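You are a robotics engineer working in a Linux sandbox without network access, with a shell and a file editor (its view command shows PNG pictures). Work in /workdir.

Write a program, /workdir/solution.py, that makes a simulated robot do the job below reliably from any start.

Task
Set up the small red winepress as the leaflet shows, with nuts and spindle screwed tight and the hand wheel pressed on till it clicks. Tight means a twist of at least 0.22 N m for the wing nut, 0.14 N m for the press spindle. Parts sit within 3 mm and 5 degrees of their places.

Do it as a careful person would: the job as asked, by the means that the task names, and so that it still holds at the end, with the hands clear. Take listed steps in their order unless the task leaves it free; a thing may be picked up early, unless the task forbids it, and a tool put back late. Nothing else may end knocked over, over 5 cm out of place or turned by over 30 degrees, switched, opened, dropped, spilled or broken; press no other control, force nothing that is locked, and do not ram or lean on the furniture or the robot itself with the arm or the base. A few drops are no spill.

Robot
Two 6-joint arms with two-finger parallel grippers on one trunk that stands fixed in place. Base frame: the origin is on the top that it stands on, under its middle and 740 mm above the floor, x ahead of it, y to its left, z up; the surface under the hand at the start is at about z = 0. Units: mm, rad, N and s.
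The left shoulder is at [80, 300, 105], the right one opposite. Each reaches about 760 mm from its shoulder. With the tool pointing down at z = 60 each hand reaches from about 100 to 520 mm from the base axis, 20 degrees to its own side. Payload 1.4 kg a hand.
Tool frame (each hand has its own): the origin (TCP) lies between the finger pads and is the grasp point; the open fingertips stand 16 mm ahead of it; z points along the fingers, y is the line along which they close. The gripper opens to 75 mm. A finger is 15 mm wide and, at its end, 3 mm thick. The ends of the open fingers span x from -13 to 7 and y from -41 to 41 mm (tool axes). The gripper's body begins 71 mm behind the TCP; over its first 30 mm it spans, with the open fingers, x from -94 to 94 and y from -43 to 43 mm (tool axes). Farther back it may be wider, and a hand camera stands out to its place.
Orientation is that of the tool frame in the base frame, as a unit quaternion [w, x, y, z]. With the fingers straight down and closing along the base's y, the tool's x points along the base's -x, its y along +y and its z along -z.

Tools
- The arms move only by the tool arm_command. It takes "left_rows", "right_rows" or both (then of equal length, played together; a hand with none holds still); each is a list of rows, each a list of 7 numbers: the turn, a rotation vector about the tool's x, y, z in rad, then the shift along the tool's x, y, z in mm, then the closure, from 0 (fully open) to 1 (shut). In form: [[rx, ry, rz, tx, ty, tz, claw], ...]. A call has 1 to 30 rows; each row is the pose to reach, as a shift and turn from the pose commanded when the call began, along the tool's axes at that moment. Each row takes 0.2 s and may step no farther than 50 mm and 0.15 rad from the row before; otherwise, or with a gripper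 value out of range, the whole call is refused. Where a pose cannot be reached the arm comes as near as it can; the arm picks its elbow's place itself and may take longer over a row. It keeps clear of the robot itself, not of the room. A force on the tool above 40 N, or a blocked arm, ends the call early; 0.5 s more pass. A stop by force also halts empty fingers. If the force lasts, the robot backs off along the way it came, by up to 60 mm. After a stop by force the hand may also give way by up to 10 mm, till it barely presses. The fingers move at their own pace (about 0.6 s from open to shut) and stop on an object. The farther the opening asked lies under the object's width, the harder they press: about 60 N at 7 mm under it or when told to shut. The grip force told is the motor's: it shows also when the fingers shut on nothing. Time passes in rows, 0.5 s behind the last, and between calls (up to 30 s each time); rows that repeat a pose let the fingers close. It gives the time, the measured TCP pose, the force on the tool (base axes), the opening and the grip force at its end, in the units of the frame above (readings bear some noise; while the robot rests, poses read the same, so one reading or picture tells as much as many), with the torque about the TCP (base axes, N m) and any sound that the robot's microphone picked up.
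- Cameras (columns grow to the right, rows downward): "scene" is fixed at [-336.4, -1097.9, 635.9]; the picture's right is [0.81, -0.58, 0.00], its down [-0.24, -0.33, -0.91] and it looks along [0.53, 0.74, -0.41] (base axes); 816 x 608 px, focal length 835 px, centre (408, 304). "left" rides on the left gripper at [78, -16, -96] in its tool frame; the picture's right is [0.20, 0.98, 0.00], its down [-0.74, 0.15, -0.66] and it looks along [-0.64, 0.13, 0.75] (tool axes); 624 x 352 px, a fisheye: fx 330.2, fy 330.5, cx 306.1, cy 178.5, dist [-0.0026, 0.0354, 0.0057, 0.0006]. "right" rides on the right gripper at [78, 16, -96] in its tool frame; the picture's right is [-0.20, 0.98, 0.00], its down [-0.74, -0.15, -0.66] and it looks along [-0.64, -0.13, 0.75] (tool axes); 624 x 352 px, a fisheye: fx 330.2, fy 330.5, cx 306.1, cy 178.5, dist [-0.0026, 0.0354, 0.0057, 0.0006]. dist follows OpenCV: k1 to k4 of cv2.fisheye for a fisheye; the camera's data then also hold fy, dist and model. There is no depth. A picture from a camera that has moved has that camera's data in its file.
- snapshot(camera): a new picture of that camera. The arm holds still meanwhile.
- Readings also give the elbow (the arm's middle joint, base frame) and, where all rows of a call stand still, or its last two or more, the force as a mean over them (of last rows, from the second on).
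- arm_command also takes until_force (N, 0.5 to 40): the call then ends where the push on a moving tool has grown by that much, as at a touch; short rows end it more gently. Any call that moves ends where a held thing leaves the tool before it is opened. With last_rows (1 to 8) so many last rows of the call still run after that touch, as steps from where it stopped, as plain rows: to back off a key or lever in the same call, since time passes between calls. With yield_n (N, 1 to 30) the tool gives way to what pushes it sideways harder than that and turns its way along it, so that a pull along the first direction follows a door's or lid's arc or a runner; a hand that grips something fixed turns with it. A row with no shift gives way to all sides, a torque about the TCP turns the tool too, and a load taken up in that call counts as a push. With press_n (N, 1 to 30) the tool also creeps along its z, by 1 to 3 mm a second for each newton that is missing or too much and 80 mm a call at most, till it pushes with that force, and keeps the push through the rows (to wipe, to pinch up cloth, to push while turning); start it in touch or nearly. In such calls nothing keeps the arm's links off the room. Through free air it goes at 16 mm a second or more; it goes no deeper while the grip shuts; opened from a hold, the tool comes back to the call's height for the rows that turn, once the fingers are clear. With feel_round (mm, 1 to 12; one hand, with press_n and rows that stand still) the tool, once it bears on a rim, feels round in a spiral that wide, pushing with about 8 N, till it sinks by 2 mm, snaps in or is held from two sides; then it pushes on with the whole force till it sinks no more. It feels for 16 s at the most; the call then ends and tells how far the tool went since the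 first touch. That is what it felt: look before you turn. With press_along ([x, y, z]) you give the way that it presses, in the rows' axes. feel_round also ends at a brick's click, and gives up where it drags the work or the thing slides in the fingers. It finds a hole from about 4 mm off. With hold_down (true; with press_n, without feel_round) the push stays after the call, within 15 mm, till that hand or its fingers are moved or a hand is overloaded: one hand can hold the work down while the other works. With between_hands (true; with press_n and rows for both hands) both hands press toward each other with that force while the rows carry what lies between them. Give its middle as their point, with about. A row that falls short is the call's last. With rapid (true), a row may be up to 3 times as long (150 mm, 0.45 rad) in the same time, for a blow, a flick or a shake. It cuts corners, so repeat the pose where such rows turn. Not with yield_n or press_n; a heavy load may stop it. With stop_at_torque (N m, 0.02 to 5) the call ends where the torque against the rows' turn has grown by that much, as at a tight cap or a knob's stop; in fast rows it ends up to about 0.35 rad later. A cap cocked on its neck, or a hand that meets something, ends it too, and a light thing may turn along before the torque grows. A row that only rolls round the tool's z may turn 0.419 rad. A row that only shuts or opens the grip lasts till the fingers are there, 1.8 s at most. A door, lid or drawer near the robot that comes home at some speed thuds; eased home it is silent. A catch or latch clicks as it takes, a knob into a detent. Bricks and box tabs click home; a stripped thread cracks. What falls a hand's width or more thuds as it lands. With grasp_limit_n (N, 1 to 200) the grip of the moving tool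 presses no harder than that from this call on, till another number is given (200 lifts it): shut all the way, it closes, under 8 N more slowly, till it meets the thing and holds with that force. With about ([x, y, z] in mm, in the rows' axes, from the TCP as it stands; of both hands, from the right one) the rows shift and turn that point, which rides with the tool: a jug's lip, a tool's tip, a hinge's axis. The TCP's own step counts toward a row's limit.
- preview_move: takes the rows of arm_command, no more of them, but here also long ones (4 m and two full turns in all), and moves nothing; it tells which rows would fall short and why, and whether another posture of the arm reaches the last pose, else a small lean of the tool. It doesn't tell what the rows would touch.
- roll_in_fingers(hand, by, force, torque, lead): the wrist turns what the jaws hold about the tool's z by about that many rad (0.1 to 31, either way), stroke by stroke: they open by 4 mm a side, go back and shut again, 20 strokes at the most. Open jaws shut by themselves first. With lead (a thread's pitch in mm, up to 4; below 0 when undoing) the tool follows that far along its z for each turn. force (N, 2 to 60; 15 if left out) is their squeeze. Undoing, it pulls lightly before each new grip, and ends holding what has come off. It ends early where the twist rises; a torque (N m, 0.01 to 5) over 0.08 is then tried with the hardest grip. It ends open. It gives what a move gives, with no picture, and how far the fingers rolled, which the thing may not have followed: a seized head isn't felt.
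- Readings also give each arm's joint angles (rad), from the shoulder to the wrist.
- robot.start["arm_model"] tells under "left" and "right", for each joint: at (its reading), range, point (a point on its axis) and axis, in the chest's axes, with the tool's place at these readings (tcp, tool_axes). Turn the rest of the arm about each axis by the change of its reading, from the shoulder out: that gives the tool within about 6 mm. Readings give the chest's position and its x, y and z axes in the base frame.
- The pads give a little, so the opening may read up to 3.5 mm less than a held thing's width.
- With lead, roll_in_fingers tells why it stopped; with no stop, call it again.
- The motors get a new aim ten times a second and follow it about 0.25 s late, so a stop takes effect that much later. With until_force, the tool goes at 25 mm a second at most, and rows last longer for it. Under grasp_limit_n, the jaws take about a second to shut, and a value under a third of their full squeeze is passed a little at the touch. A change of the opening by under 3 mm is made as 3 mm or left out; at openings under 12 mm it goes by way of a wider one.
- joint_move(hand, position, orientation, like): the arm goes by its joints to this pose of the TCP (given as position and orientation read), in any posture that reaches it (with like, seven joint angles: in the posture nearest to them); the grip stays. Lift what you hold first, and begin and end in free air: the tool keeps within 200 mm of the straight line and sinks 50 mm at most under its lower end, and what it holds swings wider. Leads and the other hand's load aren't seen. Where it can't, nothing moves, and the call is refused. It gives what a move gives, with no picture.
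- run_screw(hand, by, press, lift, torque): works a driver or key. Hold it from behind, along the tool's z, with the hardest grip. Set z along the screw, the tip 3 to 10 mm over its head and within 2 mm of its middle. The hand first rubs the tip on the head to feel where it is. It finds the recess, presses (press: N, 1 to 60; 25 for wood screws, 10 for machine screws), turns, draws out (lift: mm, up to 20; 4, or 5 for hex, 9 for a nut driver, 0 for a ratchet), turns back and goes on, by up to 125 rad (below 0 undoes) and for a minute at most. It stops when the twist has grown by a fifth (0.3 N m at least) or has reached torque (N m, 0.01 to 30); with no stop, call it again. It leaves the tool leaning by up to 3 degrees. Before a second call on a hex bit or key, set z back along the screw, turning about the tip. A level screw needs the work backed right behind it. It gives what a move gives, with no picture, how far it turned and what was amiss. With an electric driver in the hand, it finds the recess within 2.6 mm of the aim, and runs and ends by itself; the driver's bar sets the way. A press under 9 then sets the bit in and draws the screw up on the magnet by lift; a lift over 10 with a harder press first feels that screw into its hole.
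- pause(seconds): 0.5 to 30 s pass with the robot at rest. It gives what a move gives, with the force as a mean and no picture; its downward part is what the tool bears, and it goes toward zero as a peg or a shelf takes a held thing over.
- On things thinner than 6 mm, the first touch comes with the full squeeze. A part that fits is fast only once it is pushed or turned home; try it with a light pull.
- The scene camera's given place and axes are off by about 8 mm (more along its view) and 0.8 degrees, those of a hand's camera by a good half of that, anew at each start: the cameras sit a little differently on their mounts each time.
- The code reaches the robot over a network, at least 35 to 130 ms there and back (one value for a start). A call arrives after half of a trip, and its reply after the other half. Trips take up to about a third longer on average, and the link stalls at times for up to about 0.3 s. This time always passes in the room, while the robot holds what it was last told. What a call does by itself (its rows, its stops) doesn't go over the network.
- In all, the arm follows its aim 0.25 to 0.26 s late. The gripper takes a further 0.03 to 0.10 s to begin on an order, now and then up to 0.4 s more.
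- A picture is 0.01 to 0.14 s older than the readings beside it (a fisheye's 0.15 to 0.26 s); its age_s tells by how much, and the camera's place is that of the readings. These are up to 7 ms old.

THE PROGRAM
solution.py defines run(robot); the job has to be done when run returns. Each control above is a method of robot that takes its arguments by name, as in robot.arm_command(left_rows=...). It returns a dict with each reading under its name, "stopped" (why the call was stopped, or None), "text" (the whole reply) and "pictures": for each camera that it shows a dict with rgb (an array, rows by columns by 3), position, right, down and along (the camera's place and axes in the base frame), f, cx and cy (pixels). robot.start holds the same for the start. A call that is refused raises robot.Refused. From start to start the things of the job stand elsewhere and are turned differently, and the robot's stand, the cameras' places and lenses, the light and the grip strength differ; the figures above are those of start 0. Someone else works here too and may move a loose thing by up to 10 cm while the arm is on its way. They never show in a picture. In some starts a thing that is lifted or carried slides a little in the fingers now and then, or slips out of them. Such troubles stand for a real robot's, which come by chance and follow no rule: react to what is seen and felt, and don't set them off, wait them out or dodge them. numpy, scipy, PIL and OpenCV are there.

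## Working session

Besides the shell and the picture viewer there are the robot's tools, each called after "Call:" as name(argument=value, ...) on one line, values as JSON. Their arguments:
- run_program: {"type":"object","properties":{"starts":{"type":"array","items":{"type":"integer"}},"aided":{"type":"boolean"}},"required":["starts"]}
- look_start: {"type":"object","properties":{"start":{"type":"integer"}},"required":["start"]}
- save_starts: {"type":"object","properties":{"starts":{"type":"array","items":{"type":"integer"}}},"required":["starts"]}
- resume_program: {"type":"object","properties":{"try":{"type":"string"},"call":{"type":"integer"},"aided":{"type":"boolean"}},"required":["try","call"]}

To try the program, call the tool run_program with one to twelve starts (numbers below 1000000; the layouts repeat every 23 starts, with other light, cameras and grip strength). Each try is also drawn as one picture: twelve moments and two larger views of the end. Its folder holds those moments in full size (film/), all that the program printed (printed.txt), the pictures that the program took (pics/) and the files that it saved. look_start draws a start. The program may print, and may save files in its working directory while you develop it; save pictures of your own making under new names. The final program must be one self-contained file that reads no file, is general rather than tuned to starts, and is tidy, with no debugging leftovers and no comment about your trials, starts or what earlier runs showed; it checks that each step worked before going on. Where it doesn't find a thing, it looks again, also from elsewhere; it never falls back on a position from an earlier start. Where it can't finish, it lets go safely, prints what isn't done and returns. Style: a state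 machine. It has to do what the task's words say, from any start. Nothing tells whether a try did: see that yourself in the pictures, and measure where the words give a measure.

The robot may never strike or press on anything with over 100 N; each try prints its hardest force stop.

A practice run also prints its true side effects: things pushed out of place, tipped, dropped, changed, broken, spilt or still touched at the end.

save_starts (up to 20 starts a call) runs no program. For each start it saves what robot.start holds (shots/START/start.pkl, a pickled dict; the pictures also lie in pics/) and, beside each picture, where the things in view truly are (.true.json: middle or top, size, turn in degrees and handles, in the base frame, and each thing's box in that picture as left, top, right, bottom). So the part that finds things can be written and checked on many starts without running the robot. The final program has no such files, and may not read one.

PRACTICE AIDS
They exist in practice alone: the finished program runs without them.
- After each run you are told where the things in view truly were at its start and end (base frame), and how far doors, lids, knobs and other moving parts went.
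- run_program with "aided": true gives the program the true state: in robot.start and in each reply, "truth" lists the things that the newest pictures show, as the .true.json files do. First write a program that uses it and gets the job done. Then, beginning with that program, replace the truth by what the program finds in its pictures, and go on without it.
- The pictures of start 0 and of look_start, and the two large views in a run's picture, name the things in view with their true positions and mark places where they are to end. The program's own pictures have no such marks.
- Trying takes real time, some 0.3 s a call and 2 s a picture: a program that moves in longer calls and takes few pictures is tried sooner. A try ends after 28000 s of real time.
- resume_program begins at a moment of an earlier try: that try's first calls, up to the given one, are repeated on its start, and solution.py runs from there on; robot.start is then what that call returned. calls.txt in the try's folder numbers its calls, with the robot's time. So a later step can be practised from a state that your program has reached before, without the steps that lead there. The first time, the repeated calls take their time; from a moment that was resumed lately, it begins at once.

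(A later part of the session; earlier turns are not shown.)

```bash
cd /workdir && cat src/80_plans.py
```

```text
# ---------------------------------------------------------------------------
# Choosing arms, holds and postures
# ---------------------------------------------------------------------------

FINGER_EDGE = np.array([6.5, 0.0, 16.0])
THUMB_OPENING = 31.0
CLICK_FORCES = np.arange(6.0, 49, 6)


def descent(*heights):
    return shift(z=np.array(heights, float))


class Plan:
    """Which arm takes which thing by which hold, and where to: a seat, or a spot on the table."""

    def __init__(self, cost, hand, thing, twin, hold):
        self.cost, self.hand, self.thing, self.twin, self.hold = cost, hand, thing, twin, hold
        self.spot = None


class Planner:
    def __init__(self, scene, hands):
        self.scene, self.hands = scene, hands
        self.random = np.random.default_rng(0)

    def strain(self, hand, poses, opening, thing, lenient=False):
        """How awkward each row of tool poses is; infinite where one is out of reach or collides."""
        q = hand.arm.tool.joints_for(poses)
        slack, cost = joint_room(q).min(-1) + 0.03 * lenient, np.full(poses.shape[:-3], np.inf)
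        reached = slack > 0.03
        if reached.any():
            room = hand.room(q[reached].reshape(-1, 6), opening, [thing], True) + 2 * lenient
            room = room.reshape(reached.sum(), -1).min(1)
            cost[reached] = np.where(room > 0.5, 0.1 / slack[reached] + 6 / (room.clip(0) + 1), np.inf)
        return cost

    def holds(self, hand, thing, to_seat):
        """The holds in which the hand touches the part with its pads alone."""
        holds = [hold for hold in PARTS[thing.kind].holds if hold.fit_to_seat or not to_seat]
        for hold in holds:
            balls = hand_balls(hand.arm.side, hold.opening)
            if (thing.shape.distance(apply(hold.pose, balls[:, :3])) - balls[:, 3]).min() > 2:
                yield hold

    def seatings(self, hand, thing, grasp, width, seat, lenient=False):
        """The strain of putting a part into a seat, for each of the turns in which it fits."""
        part = PARTS[thing.kind]
        poses = Berth(self.scene.one(part.base), seat, part.turns[:, None]).pose(part.course) @ grasp
        return self.strain(hand, poses, width + 8, thing, lenient)

    def berth_for_load(self, hand, seat):
        """The best way into the seat for what the hand holds; None if there is none."""
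        thing = hand.arm.held
        part = PARTS[thing.kind]
        costs = self.seatings(hand, thing, inv(thing.local.value), hand.hold.width, seat, lenient=True)
        if np.isfinite(costs.min()):
            return Berth(self.scene.one(part.base), seat, part.turns[costs.argmin()])

    def pickings(self, hand, thing, pose, hold):
        """The strain of taking a part that lies at `pose`, for each of its twins."""
        part = PARTS[thing.kind]
        poses = descent(0, part.lift) @ pose @ part.twins[:, None] @ hold.pose
        level = np.abs(poses[:, 0, 2, 1]) < 0.1
        pitch = np.arccos(-poses[:, 0, 2, 2].clip(-1, 1))
        cost = np.full(len(poses), np.inf)
        usable = level & (pitch < 71 * DEG)
        if usable.any():
            cost[usable] = self.strain(hand, poses[usable], hold.opening, thing) + 1.5 * pitch[usable] ** 2
        return cost + norm(hold.pinch[:2, 3]) / 70

    def endings(self, thing, seat):
        """The arms and holds with which a part can be put into the seat, with their strain."""
        endings = [(hand, hold, self.seatings(hand, thing, hold.pose, hold.width, seat).min())
                   for hand in self.hands for hold in self.holds(hand, thing, True)]
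        return [ending for ending in endings if np.isfinite(ending[2])]

    def hardest(self, thing, seats):
        """The index of the seat that is hardest to get at; it is filled while there is most room."""
        def ease(seat):
            return sum(np.exp(-strain - 3 * hold.pitch ** 2) for _, hold, strain in self.endings(thing, seat)
                       if hold.width == PARTS[thing.kind].holds[0].width)
        return int(np.argmin([ease(seat) for seat in seats])) if len(seats) > 2 else 0

    def best_pick(self, thing, pose, endings):
        plans = [Plan(np.inf, None, thing, None, None)]
        for hand, hold, strain in endings:
            costs = self.pickings(hand, thing, pose, hold)
            plans.append(Plan(strain + costs.min(), hand, thing, PARTS[thing.kind].twins[costs.argmin()], hold))
        return min(plans, key=lambda plan: plan.cost)

    def clearance(self, thing, poses, enough):
        """The free space round a thing in each of some poses on the table."""
        skin = apply(poses, thing.shape.skin[::5])
        room = np.minimum(self.scene.distance(skin, enough, [thing]), STAND.distance(skin))
        return np.minimum(room, self.scene.bench.inset(skin) + 15).min(-1)

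    def free_spots(self, thing, rest, count):
        """Poses in which the thing could rest on the table, the roomiest first."""
        middle = apply(rest, thing.shape.middle) * [1, 1, 0]
        places = self.random.uniform((130, -600, 0), (520, 700, 0), (800, 3))
        poses = shift(*places.T) @ turn(2, self.random.uniform(-np.pi, np.pi, 800)) @ shift(*-middle) @ rest
        room = self.clearance(thing, poses, 50)
        return poses[room > 22][np.argsort(-room[room > 22], kind="stable")][:count]

    def spot_for_load(self, hand):
        """Where the hand can lay down what it holds."""
        thing = hand.arm.held
        spots = np.concatenate([self.free_spots(thing, rest @ twin, 60) for rest, _ in RESTS[thing.kind]
                                for twin in PARTS[thing.kind].twins[:4]])
        poses = hand.tool_pose(descent(0, 20) @ spots[:, None])
        costs = self.strain(hand, poses, hand.hold.opening, thing) + np.abs(poses[:, 0, 2, 1]) * 10
        if not np.isfinite(costs.min(initial=np.inf)):
            raise Trouble(f"there is no place to lay the {thing.kind} down")
        return spots[costs.argmin()]

    def detour(self, thing, endings):
        """The best way to lay a thing down elsewhere, from where it can go to its seat."""
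        starts = []
        for hand in self.hands:
            for hold in self.holds(hand, thing, False):
                costs = self.pickings(hand, thing, thing.pose, hold)
                starts += [Plan(cost, hand, thing, twin, hold) for cost, twin in zip(costs, PARTS[thing.kind].twins)]
        starts = sorted((plan for plan in starts if np.isfinite(plan.cost)), key=lambda plan: plan.cost)
        starts = [starts[k] for k in np.unique(np.geomspace(1, len(starts), 12).astype(int) - 1)] if starts else []
        best, least = None, np.inf
        endings = sorted(endings, key=lambda ending: ending[2] + ending[1].pitch ** 2)[:12]
        rest = shift(z=-apply(thing.pose, thing.shape.ends.reshape(-1, 3))[:, 2].min()) @ thing.pose
        for spot in self.free_spots(thing, rest if thing.parent else thing.pose, 120) if starts else ():
            onward = self.best_pick(thing, spot, endings).cost
            for plan in starts:
                if onward + plan.cost < least:
                    poses = descent(0, 20) @ spot @ plan.twin @ plan.hold.pose
                    cost = onward + plan.cost + self.strain(plan.hand, poses[None], plan.hold.opening, thing)[0]
                    if cost < least:
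                        best, least, plan.spot = plan, cost, spot @ plan.twin
        return best, least

    def plan(self, things, seat):
        """The next carry that takes one of the things to the seat or nearer to it; None if there is none."""
        endings = self.endings(things[0], seat)
        plan = min((self.best_pick(thing, thing.pose, endings) for thing in things), key=lambda plan: plan.cost)
        if plan.cost > 7:
            for thing in things:
                detour, cost = self.detour(thing, endings)
                if cost + 2 < plan.cost:
                    return detour
        return plan if np.isfinite(plan.cost) else None

    def hook(self, hand, thing, way):
        """The shut fingertips' poses just behind the nearest wall of a thing that is to go along `way`."""
        azimuth, pitch, roll = lattice(span(20, 20), np.arange(5, 66, 10), span(105, 15)).T * DEG
        turned = turn(2, heading(-way) + azimuth) @ turn(1, np.pi - pitch) @ turn(2, roll) @ shift(z=-16)
        balls = hand_balls(hand.arm.side, 0)[:2 * len(FINGER_BALLS)]
        fingers = apply(turned, balls[:, :3])
        lifts = shift(z=2.5 - (fingers[..., 2] - balls[:, 3]).min(1))
        places = shift(*(thing.middle * [1, 1, 0] - span(thing.shape.radius + 30, 4)[:, None] * way).T)
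        poses = places @ (lifts @ turned)[:, None]
        gaps = (thing.shape.distance(apply(inv(thing.pose) @ poses, balls[:, :3])) - balls[:, 3]).min(-1)
        behind = np.logical_or.accumulate(gaps < -1, 1) & (gaps > 4)
        return poses[np.arange(len(poses)), behind.argmax(1)][behind.any(1)], pitch[behind.any(1)]

    def drag(self, thing):
        """The hand, the hooking pose and the shift that draw a thing to where it is easier to take."""
        best, least = None, np.inf
        for hand, angle in itertools.product(self.hands, span(60, 20) * DEG):
            way = apply(turn(2, angle), unit((hand.arm.base - thing.middle) * [1, 1, 0]))
            shifts = np.arange(10, 131, 10)[:, None] * way
            room = self.clearance(thing, shift(*shifts.T) @ thing.pose, 30)
            reach = norm((thing.middle + shifts - hand.arm.base)[:, :2])
            gain = np.where(np.minimum.accumulate(room) > 2, room / 15 - np.abs(reach - 420) / 40, -np.inf)
            if np.isfinite(gain[2:].max()):
                pull = shifts[2 + gain[2:].argmax()]
                poses, pitch = self.hook(hand, thing, way)
                course = np.array([shift(z=25), np.eye(4), shift(*pull / 2), shift(*pull)]) @ poses[:, None]
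                costs = self.strain(hand, course, 0, thing) + 3 * pitch ** 2 - gain[2:].max()
                if costs.min(initial=np.inf) < least:
                    best, least = (hand, poses[costs.argmin()], pull), costs.min()
        return best

    def window(self, thing):
        """The hand, its grips and the range of bearings that give the longest strokes on a screwed part."""
        thread, axis = THREADS[thing.kind], shift(*thing.pose[:3, 3])
        best, most = None, 0
        for hand, pitch in itertools.product(self.hands, np.arange(20, 66, 5) * DEG):
            bearings = heading(thing.middle - hand.arm.base) + span(175, 5) * DEG
            grips = np.array([turn(2, (90 - pinch[1]) * DEG) @ Hold(*pinch, pitch).pose for pinch in thread.pinches])
            free = self.strain(hand, axis @ turn(2, bearings)[:, None] @ grips, thread.opening, thing) < 2.5
            for run in np.split(np.arange(len(free)), np.flatnonzero(np.diff(free)) + 1):
                score = min(len(run), 27) - 4 * pitch
                if free[run[0]] and score > most:
                    best, most = (hand, grips, bearings[run[0]], bearings[run[-1]]), score
        if not best:
            raise Trouble(f"no hand can turn the {thing.kind}")
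        return best

    def thumb(self, wheel):
        """The hand and the pose, relative to the wheel's web, in which two fingertips can press hardest."""
        azimuth, pitch = lattice(span(180, 10)[1:], np.arange(15, 61, 5)).T * DEG
        turned = turn(2, azimuth) @ turn(1, np.pi - pitch) @ shift(*-FINGER_EDGE)
        web, options = apply(wheel.pose, WEB_TOP * UP), []
        for hand in self.hands:
            poses = shift(*web) @ descent(14, -4) @ turned[:, None]
            q = hand.arm.tool.joints_for(shift(*web) @ turned)
            bend = -jacobian(hand.arm.tool.frames(q), web)[..., 2] / STIFFNESS
            force = (CLICK_FORCES * (joint_room(q[:, None] + CLICK_FORCES[:, None] * bend[:, None]) > 0.01)).max(1)
            costs = self.strain(hand, poses, THUMB_OPENING, wheel) - force / 4 + 100 * norm(bend)
            options.append((costs.min(), hand, turned[costs.argmin()]))
        cost, hand, pose = min(options, key=lambda option: option[0])
        if not np.isfinite(cost):
            raise Trouble("no hand can press on the wheel")
        return hand, pose
```

```bash
cd /workdir && cat src/85_hands.py
```

```text
# ---------------------------------------------------------------------------
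# What one hand does: taking, fitting, screwing, pressing and letting go
# ---------------------------------------------------------------------------

MOVED_ON_TABLE = np.array([5, 5, 0.2, 0.002, 0.002, 0.1])
IN_HAND = np.array([0.3, 0.15, 0.3, 0.004, 0.004, 0.006])
SLID_IN_HAND = np.array([2.5, 0.5, 2.5, 0.02, 0.08, 0.03])
LET_GO = np.array([1, 1, 1, 0.015, 0.015, 0.025])
ON_THREAD = np.array([0.2, 0.2, 0.3, 0.003, 0.003, 0.03])
ROW_STEP = np.array([2.2, 2.2, 2.2, 0.03, 0.03, 0.09, 0.6, 0.6, 0.6])
AIMS = [key(0, 0.55 * np.sqrt(k) * np.array([np.cos(2.4 * k), np.sin(2.4 * k)])) for k in range(12)]


def bearing(pose):
    return heading(pose[:3, 1]) - np.pi / 2


class Hand(Pilot):
    def __init__(self, scene, arm):
        super().__init__(scene, arm)
        self.hold = None

    @property
    def pinch(self):
        return self.arm.pose @ inv(self.hold.pose) @ self.hold.pinch

    def move_to(self, pose, speed=8, free=True):
        self.arm.follow(within_limits(self.arm.straight(pose), 0.015), speed, free)

    def settle_at(self, pose, tolerance, speed=8, point=(0, 0, 0)):
        """Moves to a pose, and again while the friction leaves a point of the tool off it."""
        for _ in range(3):
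            self.move_to(pose, speed)
            if norm((apply(self.arm.pose, point) - apply(pose, point)) * [1, 1, 0.5]) < tolerance:
                break

    def inspect(self, thing, doubt, instead=None):
        """Tells whether a picture, from here or else from elsewhere, shows the thing where it is taken to be."""
        sights = []
        while self.scene.examine(self.arm, thing, doubt, instead=instead) < CONVINCING:
            sights.append(unit(thing.middle - self.arm.eye.pose[:3, 3]))
            q = self.viewpoint(thing.middle, 190, 50, sights) if len(sights) < 3 else None
            if q is None:
                return False
            self.travel(q)
        return True

    def look_round(self, point):
        """Pictures of the table round a point, from several sides."""
        pictures = []
        self.arm.grip(FULL_OPENING)
        for pitch in (75, 60, 60):
            q = self.viewpoint(point, 290, pitch, [unit(point - picture.eye.pose[:3, 3]) for picture in pictures])
            if q is not None:
                self.travel(q)
                pictures.append(self.arm.still_picture())
        return pictures

    def look_everywhere(self):
        pictures = []
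        for q, opening in zip(mirrored(SURVEY, self.arm.side), SURVEY_OPENINGS):
            if self.room(q[None], FULL_OPENING)[0] > WIDE - 6:
                self.arm.grip(opening)
                self.travel(q)
                pictures.append(self.arm.still_picture())
        self.park()
        return pictures

    def approach(self, thing, twin, hold):
        """Goes down to a thing with open fingers, unless the pictures on the way show that it is gone."""
        arm = self.arm
        grasp = thing.pose @ twin @ hold.pose
        top = apply(thing.pose, thing.shape.ends.reshape(-1, 3))[:, 2].max()
        arm.grip(hold.opening)
        self.travel(arm.tool.joints_for(shift(z=top + 40 - grasp[2, 3]) @ grasp))
        if self.scene.examine(arm, thing, MOVED_ON_TABLE) < CONVINCING * 0.8 ** len(thing.missed_at):
            return False
        self.move_to(shift(z=14) @ thing.pose @ twin @ hold.pose, 10)
        return self.scene.examine(arm, thing, MOVED_ON_TABLE / 3) > CONVINCING * 0.8 ** (1 + len(thing.missed_at))

    def take(self, thing, twin, hold):
        arm, part = self.arm, PARTS[thing.kind]
        pose = thing.pose @ twin
        self.settle_at(pose @ hold.pose, 1.5, 5)
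        off = six_vector(inv(pose @ hold.pinch) @ arm.pose @ inv(hold.pose) @ hold.pinch)
        arm.relax()
        arm.grip(0, part.force)
        if not hold.width - 6 < arm.opening < hold.width + 3:
            opening = arm.opening
            arm.grip(hold.opening)
            raise Trouble(f"the fingers closed to {opening:.0f} mm on the {thing.kind}")
        self.hold, arm.held, thing.missed_at = hold, thing, []
        thing.put(self.pinch @ inv(hold.pinch @ motion(off * [1, 0, 1, 0, 1, 0])), IN_HAND, arm.tool, self.pinch)
        arm.friction.expect_load(0.6)
        self.move_to(shift(z=part.lift) @ arm.pose, 6)
        self.look_at_load()

    def has_load(self):
        return self.arm.opening > self.hold.width / 3

    def look_at_load(self):
        if not self.has_load():
            raise Trouble(f"the {self.arm.held.kind} has slipped out of the fingers")
        return self.scene.examine(self.arm, self.arm.held, SLID_IN_HAND, self.pinch)

    def tool_pose(self, pose):
        """Where the tool is when its load has this pose."""
        return pose @ inv(self.arm.held.local.value)

    def guide(self, berth, start, keys):
        """Aims the load from one key to the next; the soft arm yields to what it touches."""
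        keys = np.r_[[start], keys]
        counts = (np.abs(np.diff(keys, axis=0)) / ROW_STEP).max(1).astype(int) + 2
        rows = np.concatenate([np.linspace(a, b, n + 1)[1:] for a, b, n in zip(keys, keys[1:], counts)] + [keys[-1:]])
        push = np.c_[rows[:, 6:] @ berth.frame[:3, :3].T, np.zeros((len(rows), 3))]
        q = self.arm.tool.joints_for(self.tool_pose(berth.pose(rows)))
        self.arm.send(self.arm.lead_for(q, push, self.arm.held.local.value[:3, 3]))

    def line_up(self, berth, place):
        thing = self.arm.held
        self.move_to(self.tool_pose(berth.pose(place)), 4)
        self.look_at_load()
        self.settle_at(self.tool_pose(berth.pose(place)), 0.6, 3, thing.local.value[:3, 3])

    def try_seat(self, berth, aim):
        """One try to get the load from above its seat to where it is let go."""
        thing = self.arm.held
        part = PARTS[thing.kind]
        last = part.entry[-1] + aim
        self.line_up(berth, last)
        if len(part.catch):
            self.guide(berth, last, part.catch + aim)
            if berth.offset(thing)[1] > part.rim - 1.5:
                return False
            last = part.catch[-1] + aim
        self.guide(berth, last, part.home + aim)
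        aside, above, _ = berth.offset(thing)
        return above < part.course[-1, 2] + 2.2 and (part.rim is not None or aside < 1.4)

    def insert(self, berth):
        """Carries the load to its seat and tries, aiming a little differently each time, till it is in."""
        arm, part = self.arm, PARTS[self.arm.held.kind]
        self.travel(arm.tool.joints_for(self.tool_pose(berth.pose(part.entry[0]))))
        self.look_at_load()
        for place in part.entry[1:-1]:
            self.move_to(self.tool_pose(berth.pose(place)), 6)
        for aim in AIMS:
            if self.try_seat(berth, aim * (part.rim is not None)):
                return
            arm.relax()
            self.move_to(shift(z=max(2, part.entry[-1, 2] - berth.offset(arm.held)[1])) @ arm.pose, 4, False)
        for place in part.entry[-2::-1]:
            self.move_to(self.tool_pose(berth.pose(place)), 6)
        raise Trouble(f"the {arm.held.kind} doesn't go into its seat")

    def set_down(self, spot):
        arm, thing = self.arm, self.arm.held
        self.travel(arm.tool.joints_for(self.tool_pose(shift(z=18) @ spot)))
        self.look_at_load()
        self.move_to(self.tool_pose(shift(z=-2) @ spot), 4, False)
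        self.let_go(None)
        thing.put(shift(*(thing.pose - spot)[:2, 3]) @ spot, ON_TABLE)

    def let_go(self, parent):
        arm, thing = self.arm, self.arm.held
        arm.relax()
        thing.put(thing.pose, LET_GO, parent)
        arm.held = None
        arm.grip(min(FULL_OPENING, arm.opening + 9))
        arm.friction.expect_load(0)

    def drag(self, thing, hooked, pull):
        """Draws a thing over the table with the shut fingertips."""
        arm, before = self.arm, thing.middle
        arm.grip(0, 10)
        self.travel(arm.tool.joints_for(shift(z=25) @ hooked))
        self.scene.examine(arm, thing, MOVED_ON_TABLE)
        hooked = shift(*(thing.middle - before)[:2]) @ hooked
        self.settle_at(hooked, 2, 5)
        self.move_to(shift(*pull + 8 * unit(pull)) @ hooked, 6, False)
        arm.relax()
        self.move_to(shift(*25 * UP - 6 * unit(pull)) @ arm.pose, 6, False)
        thing.put(shift(*pull) @ thing.pose, ON_TABLE)

    def press(self, wheel, thumb):
        """Presses two fingertips on the wheel's web, harder and harder, and tells whether it clicked."""
        arm, clicked = self.arm, False
        arm.grip(THUMB_OPENING)
        self.travel(arm.tool.joints_for(shift(*apply(wheel.pose, (WEB_TOP + 14) * UP)) @ thumb))
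        self.scene.examine(arm, wheel, LET_GO)
        pose = shift(*apply(wheel.pose, WEB_TOP * UP)) @ thumb
        self.settle_at(shift(z=8) @ pose, 1, 4)
        self.move_to(shift(z=-2) @ pose, 3, False)
        rows, forces = np.tile(arm.tool.joints_for(shift(z=-2) @ pose), (5, 1)), np.zeros(5)
        for force in CLICK_FORCES:
            forces = np.linspace(forces[-1], force, 6)[1:]
            arm.send(arm.lead_for(rows, np.outer(forces, [0, 0, -1, 0, 0, 0]), FINGER_EDGE))
            clicked = "click" in arm.reply["text"]
            if clicked or norm((arm.pose - pose)[:2, 3]) > 8:
                break
        arm.send(arm.lead_for(rows, np.outer(np.linspace(forces[-1], 0, 5), [0, 0, -1, 0, 0, 0]), FINGER_EDGE))
        self.move_to(shift(z=16) @ pose, 6, False)
        return clicked


class Screwing:
    """Turns a part on its thread, stroke by stroke, between the bearings `high` and `low`."""

    def __init__(self, thing, hand, grips, low, high):
        self.thing, self.hand, self.arm, self.thread = thing, hand, hand.arm, THREADS[thing.kind]
        self.grips, self.low, self.high = grips, low, high
        self.grip, self.strokes, self.snug = None, 0, False

    axis = property(lambda self: shift(*self.thing.pose[:3, 3]))
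    bearing = property(lambda self: self.low + (bearing(self.arm.pose) - self.low + 0.6) % (2 * np.pi) - 0.6)

    def take_hold(self):
        """Goes back round the part with open fingers, and pinches it as far back as it allows."""
        arm, hand, thread = self.arm, self.hand, self.thread
        period = 2 * np.pi / len(thread.twins)
        yaw = heading(self.thing.pose[:, 0])
        starts = [self.high - (self.high - yaw - (pinch[1] - 90) * DEG) % period for pinch in thread.pinches]
        grip, start = int(np.argmax(starts)), max(starts)
        arm.grip(thread.opening)
        arm.fix_aim()
        if self.grip is None:
            hand.travel(arm.tool.joints_for(shift(z=20) @ self.axis @ turn(2, start) @ self.grips[grip]))
        else:
            part = np.linspace(0, 1, 12)[1:]
            way = turn(2, self.bearing + part * (start - self.bearing)) @ between(*self.grips[[self.grip, grip]], part)
            arm.follow(arm.tool.joints_for(self.axis @ way), 42)
        if self.grip is None or self.strokes % 3 == 0 or self.snug:
            hand.scene.examine(arm, self.thing, 3 * ON_THREAD)
        pose = self.axis @ turn(2, start) @ self.grips[grip]
        if norm((arm.pose - pose)[:3, 3]) > 2.5:
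            hand.settle_at(pose, 1.5)
        arm.relax()
        arm.grip(0)
        self.grip, self.strokes = grip, self.strokes + 1
        if not max(0.5, thread.pinches[grip][2] - 6) < arm.opening < thread.pinches[grip][2] + 4:
            raise Trouble(f"the fingers closed to {arm.opening:.0f} mm on the {self.thing.kind}")
        self.held_at, self.held = self.bearing, (arm.pose, self.thing.pose)

    def screwed(self, angles):
        """The motion of the part when it is turned on from where it was pinched."""
        origin = self.held[1][:3, 3]
        return shift(z=-angles * self.thread.lead / (2 * np.pi)) @ about(origin, turn(2, -angles))

    def turn_through(self, angles, **options):
        arm = self.arm
        try:
            arm.send(arm.lead_for(arm.tool.joints_for(self.screwed(angles) @ self.held[0])), **options)
        finally:
            self.thing.put(self.screwed(self.held_at - self.bearing) @ self.held[1], ON_THREAD, self.thing.parent)

    def run_down(self):
        """A whole stroke, unless the part comes snug on the way."""
        stroke = self.held_at - self.low
        try:
            angles = np.linspace(0, stroke, int(stroke / 0.1) + 2)
            self.turn_through(np.r_[angles[1:], stroke], stop_at_torque=self.thread.snug)
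        except Trouble:
            if "torque" not in str(self.arm.reply["stopped"]):
                raise
            self.snug = True
        self.snug |= self.arm.twist > self.thread.snug

    def tighten(self):
        """Turns on in small steps, and tells whether the twist has reached its mark."""
        arm, opening, twists = self.arm, self.arm.opening, []
        for angle in np.arange(self.held_at - self.bearing, self.held_at - self.low + 0.05, 5 * DEG)[1:]:
            self.turn_through(angle - np.array([2, 0, 0]) * DEG)
            twists.append(arm.twist)
            if len(twists) > 1 and twists[-1] > self.thread.tight and twists[-2] > 0.7 * self.thread.tight:
                return True
            if abs(arm.opening - opening) > 2:
                break
        self.snug = max(twists, default=1) > 0.6 * self.thread.snug
        return False

    def let_go(self):
        self.arm.relax()
        self.arm.grip(self.thread.opening)
        self.arm.fix_aim()
        self.hand.withdraw()
```

```bash
cd /workdir && cat src/90_job.py; cat dev/rec.py dev/keep.py dev/dbg.py dev/job.py dev/cfg.json
```

```text
# ---------------------------------------------------------------------------
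# The job, as a state machine
# ---------------------------------------------------------------------------

PATIENCE = 12
MOST_STROKES = 70


class State(enum.Enum):
    SURVEY = "survey"
    CHOOSE = "choose"
    SEARCH = "search"
    DRAG = "drag"
    FETCH = "fetch"
    SET_DOWN = "set_down"
    INSERT = "insert"
    CHECK = "check"
    GRIP_THREAD = "grip_thread"
    RUN_DOWN = "run_down"
    TIGHTEN = "tighten"
    CLICK = "click"
    ADVANCE = "advance"
    RECOVER = "recover"
    FINISH = "finish"
    DONE = "done"


class Job:
    """Each state is a method that does its work, checks it and returns the next state."""

    def __init__(self, robot):
        self.scene = Scene(robot)
        self.hands = [Hand(self.scene, arm) for arm in self.scene.arms]
        self.planner = Planner(self.scene, self.hands)
        self.todo = {kind: list(part.seats) for kind, part in PARTS.items()}
        self.kind = self.seat = self.thing = self.hand = self.plan = self.berth = self.screwing = None
        self.setbacks = 0

    def run(self, state=State.SURVEY):
        while state is not State.DONE:
            try:
                state = getattr(self, state.value)()
            except Trouble as trouble:
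                print(f"{state.name}: {trouble}")
                state = State.RECOVER if state is not State.FINISH else State.DONE

    def use(self, hand):
        """Makes a hand the working one, with the other out of its way."""
        self.hand = hand
        for other in self.hands:
            if other is not hand:
                other.park()

    def setback(self, state):
        self.setbacks += 1
        return state if self.setbacks <= PATIENCE else State.FINISH

    def miss(self):
        """The thing isn't where it was taken to be."""
        self.thing.missed_at.append(self.thing.middle)
        self.thing.known = self.thing.seated = False
        return self.setback(State.SEARCH)

    def survey(self):
        self.scene.take_stock()
        return State.CHOOSE if self.scene.press.known else self.setback(State.SURVEY)

    def choose(self):
        self.kind = next((kind for kind, seats in self.todo.items() if seats), None)
        if self.kind is None:
            return State.FINISH
        loose = [thing for thing in self.scene.all(self.kind) if not thing.seated]
        found = [thing for thing in loose if thing.known]
        self.thing = (found or loose)[0]
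        if not found:
            return self.setback(State.SEARCH)
        seats = self.todo[self.kind]
        seats.insert(0, seats.pop(self.planner.hardest(self.thing, seats)))
        self.seat, self.plan = seats[0], self.planner.plan(found, seats[0])
        return State.FETCH if self.plan else self.setback(State.DRAG)

    def search(self):
        """Looks round the place where the thing was last, and then over the whole table."""
        thing = self.thing
        if thing.missed_at:
            place = thing.missed_at[-1] * [1, 1, 0]
            self.use(min(self.hands, key=lambda hand: norm(place - hand.arm.base)))
            top = TopView(self.hand.look_round(place), place[:2] + [[-200], [200]])
            if self.scene.locate(thing, top, RESTS[thing.kind]):
                return State.CHOOSE
        self.use(self.hands[0])
        top = TopView([picture for hand in self.hands for picture in hand.look_everywhere()], AREA)
        if self.scene.locate(thing, top, RESTS[thing.kind]):
            return State.CHOOSE
        self.setbacks += 3
        return State.CHOOSE

    def drag(self):
        drag = self.planner.drag(self.thing)
        if drag is None:
            print(f"The {self.kind} is out of reach.")
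            return State.FINISH
        self.use(drag[0])
        self.hand.drag(self.thing, *drag[1:])
        return self.miss()

    def fetch(self):
        plan = self.plan
        self.thing = plan.thing
        self.use(plan.hand)
        if not self.hand.approach(plan.thing, plan.twin, plan.hold):
            return self.miss()
        self.hand.take(plan.thing, plan.twin, plan.hold)
        return State.INSERT if plan.spot is None else State.SET_DOWN

    def set_down(self):
        spot, self.plan.spot = self.plan.spot, None
        self.hand.set_down(self.planner.spot_for_load(self.hand) if spot is None else spot)
        self.hand.withdraw()
        return self.setback(State.CHOOSE) if self.hand.inspect(self.thing, MOVED_ON_TABLE) else self.miss()

    def insert(self):
        self.berth = self.planner.berth_for_load(self.hand, self.seat)
        if self.berth is None:
            return State.SET_DOWN
        self.hand.insert(self.berth)
        self.hand.let_go(self.berth.base)
        self.thing.seated = True
        return State.CHECK

    def check(self):
        """Looks whether the part that was let go sits as it should."""
        thing, part = self.thing, PARTS[self.kind]
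        self.hand.withdraw()
        fastened_later = self.kind in THREADS or self.kind == "wheel"
        if not self.hand.inspect(thing, 2 * LET_GO, None if fastened_later else self.berth.pose(key(0))):
            return self.miss()
        aside, above, lean = self.berth.offset(thing)
        if aside > 2.5 or lean > 4.5 * DEG or above > (part.rim - 1 if fastened_later else 2.5):
            thing.seated = False
            raise Trouble(f"the {self.kind} is {aside:.1f} mm beside its seat, {above:.1f} mm above it "
                          f"and leans by {lean / DEG:.0f} degrees")
        if not fastened_later:
            return State.ADVANCE
        self.screwing = None
        return State.CLICK if self.kind == "wheel" else State.GRIP_THREAD

    def grip_thread(self):
        if self.screwing is None:
            self.screwing = Screwing(self.thing, *self.planner.window(self.thing))
            self.use(self.screwing.hand)
        if self.screwing.strokes > MOST_STROKES:
            self.screwing.let_go()
            return State.FINISH
        self.screwing.take_hold()
        return State.TIGHTEN if self.screwing.snug else State.RUN_DOWN

    def run_down(self):
        self.screwing.run_down()
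        if self.screwing.snug:
            return State.TIGHTEN
        self.hand.arm.relax()
        return State.GRIP_THREAD

    def tighten(self):
        if not self.screwing.tighten():
            self.hand.arm.relax()
            return State.GRIP_THREAD
        self.screwing.let_go()
        self.hand.inspect(self.thing, 3 * ON_THREAD)
        return State.ADVANCE

    def click(self):
        hand, thumb = self.planner.thumb(self.thing)
        self.use(hand)
        clicked = hand.press(self.thing, thumb)
        hand.inspect(self.thing, 2 * LET_GO, self.berth.pose(key(0)))
        if not clicked:
            raise Trouble("the wheel didn't click")
        return State.ADVANCE

    def advance(self):
        self.todo[self.kind].pop(0)
        self.setbacks, self.thing = 0, None
        return State.CHOOSE

    def recover(self):
        """Gets the working hand clear after a trouble, and goes back to the step that has to be redone."""
        if self.setback(State.RECOVER) is State.FINISH:
            return State.FINISH
        if self.hand is None:
            return State.SURVEY
        hand, arm, thing = self.hand, self.hand.arm, self.thing
        lost = arm.held and not hand.has_load()
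        if lost:
            thing.put(thing.pose, LET_GO)
            thing.known, arm.held = False, None
            arm.friction.expect_load(0)
        if arm.claw == 1 and not arm.held:
            arm.grip(arm.opening + 15)
        hand.withdraw()
        arm.fix_aim()
        if lost:
            return self.miss()
        if arm.held:
            return State.SET_DOWN if self.setbacks % 2 == 0 else State.INSERT
        return State.CHECK if thing and thing.seated else State.CHOOSE

    def finish(self):
        """Lays down what is still held, takes the hands clear and tells what isn't done."""
        left = [kind for kind, seats in self.todo.items() if seats]
        print("Not done: " + ", ".join(left) + "." if left else "The winepress is set up.")
        for hand in self.hands:
            if hand.arm.held:
                hand.set_down(self.planner.spot_for_load(hand))
            if self.scene.bench:
                hand.park()
        return State.DONE


def run(robot):
    Job(robot).run()
import pickle, time, os, sys
np.set_printoptions(precision=2, suppress=True, linewidth=200)
class Recorder:
    def __init__(s, robot):
        s.r = robot; s.start = robot.start; s.Refused = robot.Refused; s.n = 0; s.truths = []; globals()['REC'] = s; s.f = open('log.pkl', 'wb'); s.put('start', {}, robot.start); s.wait = 0
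    def put(s, name, k, r):
        if isinstance(r, dict) and r.get('pictures'):
            r = {**r, 'pictures': {c: {**p, 'rgb': cv2.imencode('.png', p['rgb'], [cv2.IMWRITE_PNG_COMPRESSION, 1])[1]} for c, p in r['pictures'].items()}}
        pickle.dump((name, k, r), s.f); s.f.flush()
    def __getattr__(s, name):
        def call(**k):
            s.n += 1; t = time.time()
            try: r = getattr(s.r, name)(**k)
            except s.Refused as e:
                s.put(name, k, str(e)); print('REFUSED', name, e); raise
            s.wait += time.time() - t
            s.put(name, k, r)
            if r.get('truth'): s.truths = s.truths[-5:] + [r['truth']]
            if r.get('stopped'): print('STOPPED', s.n, name, r['stopped'])
            return r
        return call
import pickle, io
def _names():
    g = globals(); m = {id(v): ('g', k) for k, v in g.items() if isinstance(v, (type, Shape))}
    m.update({id(v): ('s', k) for k, v in SHAPES.items()})
    m.update({id(v): ('p', k) for k, v in g.get('PARTS', {}).items()}); return m
def save(obj, path):
    m = _names()
    class P(pickle.Pickler):
        def persistent_id(s, o):
            if type(o).__name__ in ('Recorder', 'Replay', 'Fake') : return ('r', 0)
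            return m.get(id(o))
    with open(path, 'wb') as f: P(f).dump(obj)
def restore(path, robot=None):
    class U(pickle.Unpickler):
        def persistent_load(s, p): return robot if p[0] == 'r' else {'g': globals(), 's': SHAPES, 'p': globals().get('PARTS')}[p[0]][p[1]]
    with open(path, 'rb') as f: return U(f).load()
# dev helpers: overlays of every examined picture, checkpoints
def _crop(im, cx, cy, w, h, z, lab='', gain=1.0):
    M = np.float32([[z, 0, -(cx - w / 2) * z + (z - 1) / 2], [0, z, -(cy - h / 2) * z + (z - 1) / 2]])
    o = cv2.warpAffine(im, M, (int(w * z), int(h * z)), flags=cv2.INTER_CUBIC)
    return np.ascontiguousarray((255 * (o / 255.) ** (1 / gain)).astype(np.uint8)[..., ::-1])
LOGF = None
def log(*a):
    global LOGF
    LOGF = LOGF or open('dev.txt', 'w')
    print(f'[{REC.n}]', *a, file=LOGF, flush=True)
def fmt(T):
    v = six_vector(T) if np.ndim(T) == 2 else T
    return '(' + ' '.join(f'{x:.1f}' for x in v[:3]) + ' | ' + ' '.join(f'{x/DEG:.1f}' for x in v[3:]) + ')'
_snap = Arm.snapshot
def _snapshot(s, eye=None):
    global LAST
    LAST = _snap(s, eye); return LAST
Arm.snapshot = _snapshot
def overlay(sc, pic, name):
    im = _crop(pic.rgb, 312, 176, 624, 352, 2, gain=1.25)
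    for sg in sc.sightings([pic], sc.parts(), 2):
        if sg.edges.count:
            for u, v in (sg.edges.uv + .5) * 2 - .5: cv2.rectangle(im, (int(u), int(v)), (int(u) + 1, int(v) + 1), (0, 255, 0), -1)
    cv2.putText(im, f'{REC.n} {name}', (330, 60), 0, .8, (0, 255, 255), 2); os.makedirs('ov', exist_ok=True)
    cv2.imwrite(f'ov/{REC.n:04d}.jpg', im, [cv2.IMWRITE_JPEG_QUALITY, 90])
_exam = Scene.examine
def _examine(s, arm, thing, *a, **k):
    l0, t0 = thing.local.value, arm.pose; r = _exam(s, arm, thing, *a, **k)
    log(f' examine {thing.kind} sup {r:.2f} moved', fmt(inv(l0) @ thing.local.value), 'tool', fmt(inv(t0) @ arm.pose)); overlay(s, LAST, thing.kind); return r
Scene.examine = _examine
def truth(kind, near):
    for r in reversed(REC.truths):
        L = [t for t in r if kind in t['name'].split()[-1]]
        if L:
            t = min(L, key=lambda t: norm(np.array(t['centre']) - near)); return t['centre'], t['yaw'], t['tilt']
START = int(os.getcwd().split('start')[-1].split('_')[0])
# dev tail: logs, checkpoints, resume
import glob, traceback, json
CFG = json.load(open(os.environ.get('CFG', '/workdir/dev/cfg.json'))); json.dump(CFG, open('cfg.json', 'w'))
def _wrap(cls, name, after):
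    f = getattr(cls, name)
    def g(s, *a, **k):
        r = f(s, *a, **k); after(s, r, *a, **k); return r
    setattr(cls, name, g)
def _rel(b, t): return fmt(inv(b.frame) @ t.pose @ inv(b.turned))
def _F(arm): return np.array(arm.reply[arm.hand + '_force'])
_wrap(Hand, 'line_up', lambda s, r, b, p: log('  lined', _rel(b, s.arm.held), 'want', fmt(p[:6]), 'F', _F(s.arm)))
_wrap(Hand, 'guide', lambda s, r, b, a, k: log('  guided', _rel(b, s.arm.held), 'want', fmt(k[-1][:6]), 'F', _F(s.arm), 'open', s.arm.opening))
_wrap(Hand, 'try_seat', lambda s, r, b, aim: log('  try_seat', r, aim[:2]))
_wrap(Hand, 'take', lambda s, r, t, tw, h: log('  took', s.arm.hand, 'open', s.arm.opening, 'w', h.width, 'pitch', round(h.pitch / DEG), 'grip', s.arm.reply[s.arm.hand + '_grip_force']))
_wrap(Hand, 'let_go', lambda s, r, p: log('  let go'))
def _turned(s, r, angles, **k):
    log(f'   turn {angles[-1]/DEG:.0f} got {(s.held_at-s.bearing)/DEG:.0f} twist {s.arm.twist:.2f} open {s.arm.opening:.1f} z {s.thing.pose[2,3]:.1f}', 'F', _F(s.arm), 'drift', (s.arm.pose - s.screwed(s.held_at - s.bearing) @ s.held[0])[:3, 3])
_wrap(Screwing, 'turn_through', _turned)
_wrap(Screwing, 'take_hold', lambda s, r: log(f'  stroke {s.strokes} grip {s.grip} at {(s.held_at-s.low)/DEG:.0f} open {s.arm.opening:.1f} twist {s.arm.twist:.2f}', truth(s.thing.kind, s.thing.middle)))
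_read = Arm.read
KEYS = set()
def _read2(s, r):
    _read(s, r)
    new = set(r) - KEYS; KEYS.update(r)
    odd = [k for k in r if not k.startswith(('left_', 'right_', 'chest', 'left joints', 'right joints')) and k not in ('t', 'text', 'stopped', 'pictures', 'truth')]
    if odd: log('   reply', {k: r[k] for k in odd})
Arm.read = _read2
def _now(job): return max(a.reply['t'] for a in job.scene.arms)
def dev_run(job, state):
    t0 = time.time()
    while state is not State.DONE:
        if state is State.CHOOSE or state is State.CLICK or (state is State.GRIP_THREAD and job.screwing is None):
            os.makedirs('ck', exist_ok=True); save((job, state, REC.n, REC.last), f'ck/{REC.n:04d}.pkl')
            if job.kind in CFG.get('stop_after', []) and not job.todo[job.kind]: state = State.FINISH
        if state not in (State.GRIP_THREAD, State.RUN_DOWN):
            log(state.name, job.kind, f't {_now(job):.0f} real {time.time()-t0:.0f} cpu {time.process_time():.0f}')
        was = state
        try:
            state = getattr(job, state.value)()
        except Trouble as trouble:
            print(f'[{REC.n}] {state.name}: {trouble}'); log('TROUBLE', state.name, trouble)
            state = State.RECOVER if state is not State.FINISH else State.DONE
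        if was is State.CHOOSE and state is State.FETCH:
            p = job.plan; log(f' plan {job.kind} {p.hand.arm.hand} cost {p.cost:.1f} w {p.hold.width} pitch {p.hold.pitch/DEG:.0f} spot {p.spot is not None} seat', fmt(job.seat))
        if was is State.CHECK and job.thing and job.berth:
            log('  sits', _rel(job.berth, job.thing), truth(job.kind, job.thing.middle))
        if job.setbacks > CFG.get('patience', 99) and state is not State.DONE and was is not State.FINISH: state = State.FINISH
    print(f'calls {REC.n} t {_now(job):.0f} real {time.time()-t0:.0f} cpu {time.process_time():.0f}')
def _mark(r): return (r.get('t'), str(r.get('left_joint angles')), str(r.get('right_joint angles')))
_put = Recorder.put
def _put2(s, name, k, r):
    _put(s, name, k, r)
    if isinstance(r, dict): s.last = _mark(r)
Recorder.put = _put2
def run(robot):
    robot = Recorder(robot)
    try:
        if robot.start.get('t', 1) > 0.5:
            job, state, robot.n, _ = restore('/workdir/runs/' + CFG['resume'][str(START)], robot)
            for a in job.scene.arms: a.robot = robot
        else: job, state = Job(robot), State.SURVEY
        dev_run(job, state)
    except Exception:
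        print(f'[{robot.n}] CRASH', traceback.format_exc()[-900:])
{"patience": 4, "resume": {"21": "015_start21/ck/0114.pkl"}}
```

```bash
cd /workdir && cat dev/ed.py dev/sum.py dev/e21.py dev/w12.py dev/lined.py; ls runs | tr '\n' ' '
```

```text
def sub(f,a,b,n=1):
    f='/workdir/src/'+[x for x in __import__('os').listdir('/workdir/src') if x.startswith(str(f))][0]
    s=open(f).read(); assert s.count(a)>=1,(f,a); open(f,'w').write(s.replace(a,b,n))
def block(f,start,end,new):
    f='/workdir/src/'+[x for x in __import__('os').listdir('/workdir/src') if x.startswith(str(f))][0]
    s=open(f).read(); i=s.index(start); j=s.index(end,i+1) if end else len(s); open(f,'w').write(s[:i]+new+s[j:])
import sys,re
for run in sys.argv[1:]:
    print('==',run); cur=''
    for l in open(f'/workdir/runs/{run}/dev.txt'):
        n=l.split(']')[0][1:]; l=l.split('] ',1)[1].rstrip()
        if l.startswith(' plan'):
            if cur: print(cur)
            w=l.split(); cur=f'[{n}] {w[1]} {w[2][0]} c{w[4]} w{w[6]} p{w[8]}'+(' SPOT' if w[10]=='True' else '')+(f' a{w[-1][:-3]}' if w[1]=='stave' else '')+' '
        elif 'try_seat' in l: cur+='+' if 'True' in l else '-'
        elif 'sits' in l: cur+=' sits '+l.split('sits ')[1].split(')')[0]+')'
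        elif 'TROUBLE' in l: cur+=f' !![{n}]'+l[8:60]+' '
        elif l.startswith(('SEARCH','DRAG','SET_DOWN','TIGHTEN','CLICK')): cur+=' '+l.split()[0]
    print(cur)
def run(robot):
    robot = Recorder(robot); sc = Scene(robot); out = []; rng = np.random.default_rng(1)
    arm = sc.arms[1]; arm.fix_aim()
    part = np.linspace(0, 1, 9)[1:]
    lean = turn(2, arm.q[0]) @ turn(1, -0.55 * part) @ turn(2, -arm.q[0])
    lift = shift(z=(290 - arm.pose[2, 3]) * part) @ about(arm.pose[:3, 3], lean) @ arm.pose
    arm.follow(arm.tool.joints_for(lift), free=False)
    q0 = np.array([6, -4, 76, 72, 40, -20]) * DEG
    arm.follow(np.linspace(arm.q, q0, 20), free=False)
    def go(tag, aims, d=None):
        arm.send(np.array(aims)); out.append((tag, arm.aim - q0, arm.q - q0, d)); pickle.dump(out, open('e21.pkl', 'wb'))
    a = arm.aim
    for k in list(range(1, 13)) + list(range(11, -8, -1)): go('stair', [a + k * 0.2 * DEG])
    go('creep', np.linspace(arm.aim, q0 + 2 * DEG, 5)[1:])
    for k in range(3): go('creep', [arm.aim] * (1, 5, 15)[k])
    for tag in ('slow', 'step', 'dither1', 'dither2', 'dither3', 'buzz'):
        for k in range(12):
            d = rng.choice([-1, 1], 6); t = q0 + rng.uniform(-.5, .5, 6) * DEG; back = t - d * 2.2 * DEG
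            if tag == 'slow': rows = [back] * 3 + [t - d * x * DEG for x in (1.6, 1.1, .7, .4, .15, 0, 0)]
            if tag == 'step': rows = [back] * 4 + [t] * 2
            if tag == 'dither1': rows = [t + d * (-1) ** i * x * DEG for i, x in enumerate(np.linspace(2.2, 0, 14))]
            if tag == 'dither2': rows = [t + d * (-1) ** (i // 2) * x * DEG for i, x in enumerate(np.linspace(1.5, 0, 20))]
            if tag == 'dither3': rows = [t + d * (-1) ** i * x * DEG for i, x in enumerate(np.linspace(1.6, 0.4, 26))] + [t]
            if tag == 'buzz': rows = [t + d * (-1) ** i * x * DEG for i, x in enumerate([1.3] * 10)] + [t]
            go(tag, rows, d)
import pickle,numpy as np,sys
np.set_printoptions(linewidth=200,formatter={'float':lambda x:f'{x:5.2f}'})
for i,run in enumerate(sys.argv[1:]):
    o=pickle.load(open(f'/workdir/runs/{run}/e21.pkl','rb')); D=57.296; print(run)
    if i==0:
        S=np.array([(a-q)*D for t,a,q,d in o if t in('stair','creep')])
        for j in range(5): print(j,' '.join(f'{x:.1f}' for x in S[:,j]))
    for tag in dict.fromkeys(t for t,*_ in o):
        if tag in('stair','creep'): continue
        L=np.array([(a-q)*D for t,a,q,d in o if t==tag]); d=np.array([d for t,a,q,d in o if t==tag]); r=[]
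        for j in range(6):
            A=np.c_[np.ones(len(L)),d[:,j]]; c=np.linalg.lstsq(A,L[:,j],rcond=None)[0]; r.append(f'{c[0]:5.2f} {c[1]:5.2f} ±{(L[:,j]-A@c).std():.2f}')
        print(f'{tag:8}',' | '.join(r))
import sys,re,numpy as np
np.set_printoptions(precision=2,suppress=True,linewidth=200)
for run in sys.argv[1:]:
    E=[];N=[];last=0
    for l in open(f'/workdir/runs/{run}/dev.txt'):
        n=int(l.split(']')[0][1:])
        if 'examine' in l: last=n
        if 'lined' in l:
            a,b=[np.array(x.replace('|','').split(),float) for x in re.findall(r'\(([^)]*)\)',l)[:2]]; E.append(a-b); N.append(n-last)
    E=np.array(E); r=np.hypot(E[:,0],E[:,1]); print(run,len(E),'xy pct',np.percentile(r,[25,50,75,90,100]),'z',E[:,2].std().round(2),'lean',np.hypot(E[:,3],E[:,4]).mean().round(2),'moves',np.bincount(N)[1:])
002_start1 004_start1 005_start1 006_start10 006_start3 007_start0 007_start13 007_start2 007_start21 007_start6 008_start1 008_start10 008_start13 008_start14 008_start21 008_start40 009_start1 009_start21 009_start40 010_start21 011_start21 012_start21 013_start21 014_start10 014_start15 014_start2 014_start21 014_start40 014_start6 015_start0 015_start2 015_start21 015_start6 016_start21 017_start2 017_start21 017_start6 
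```

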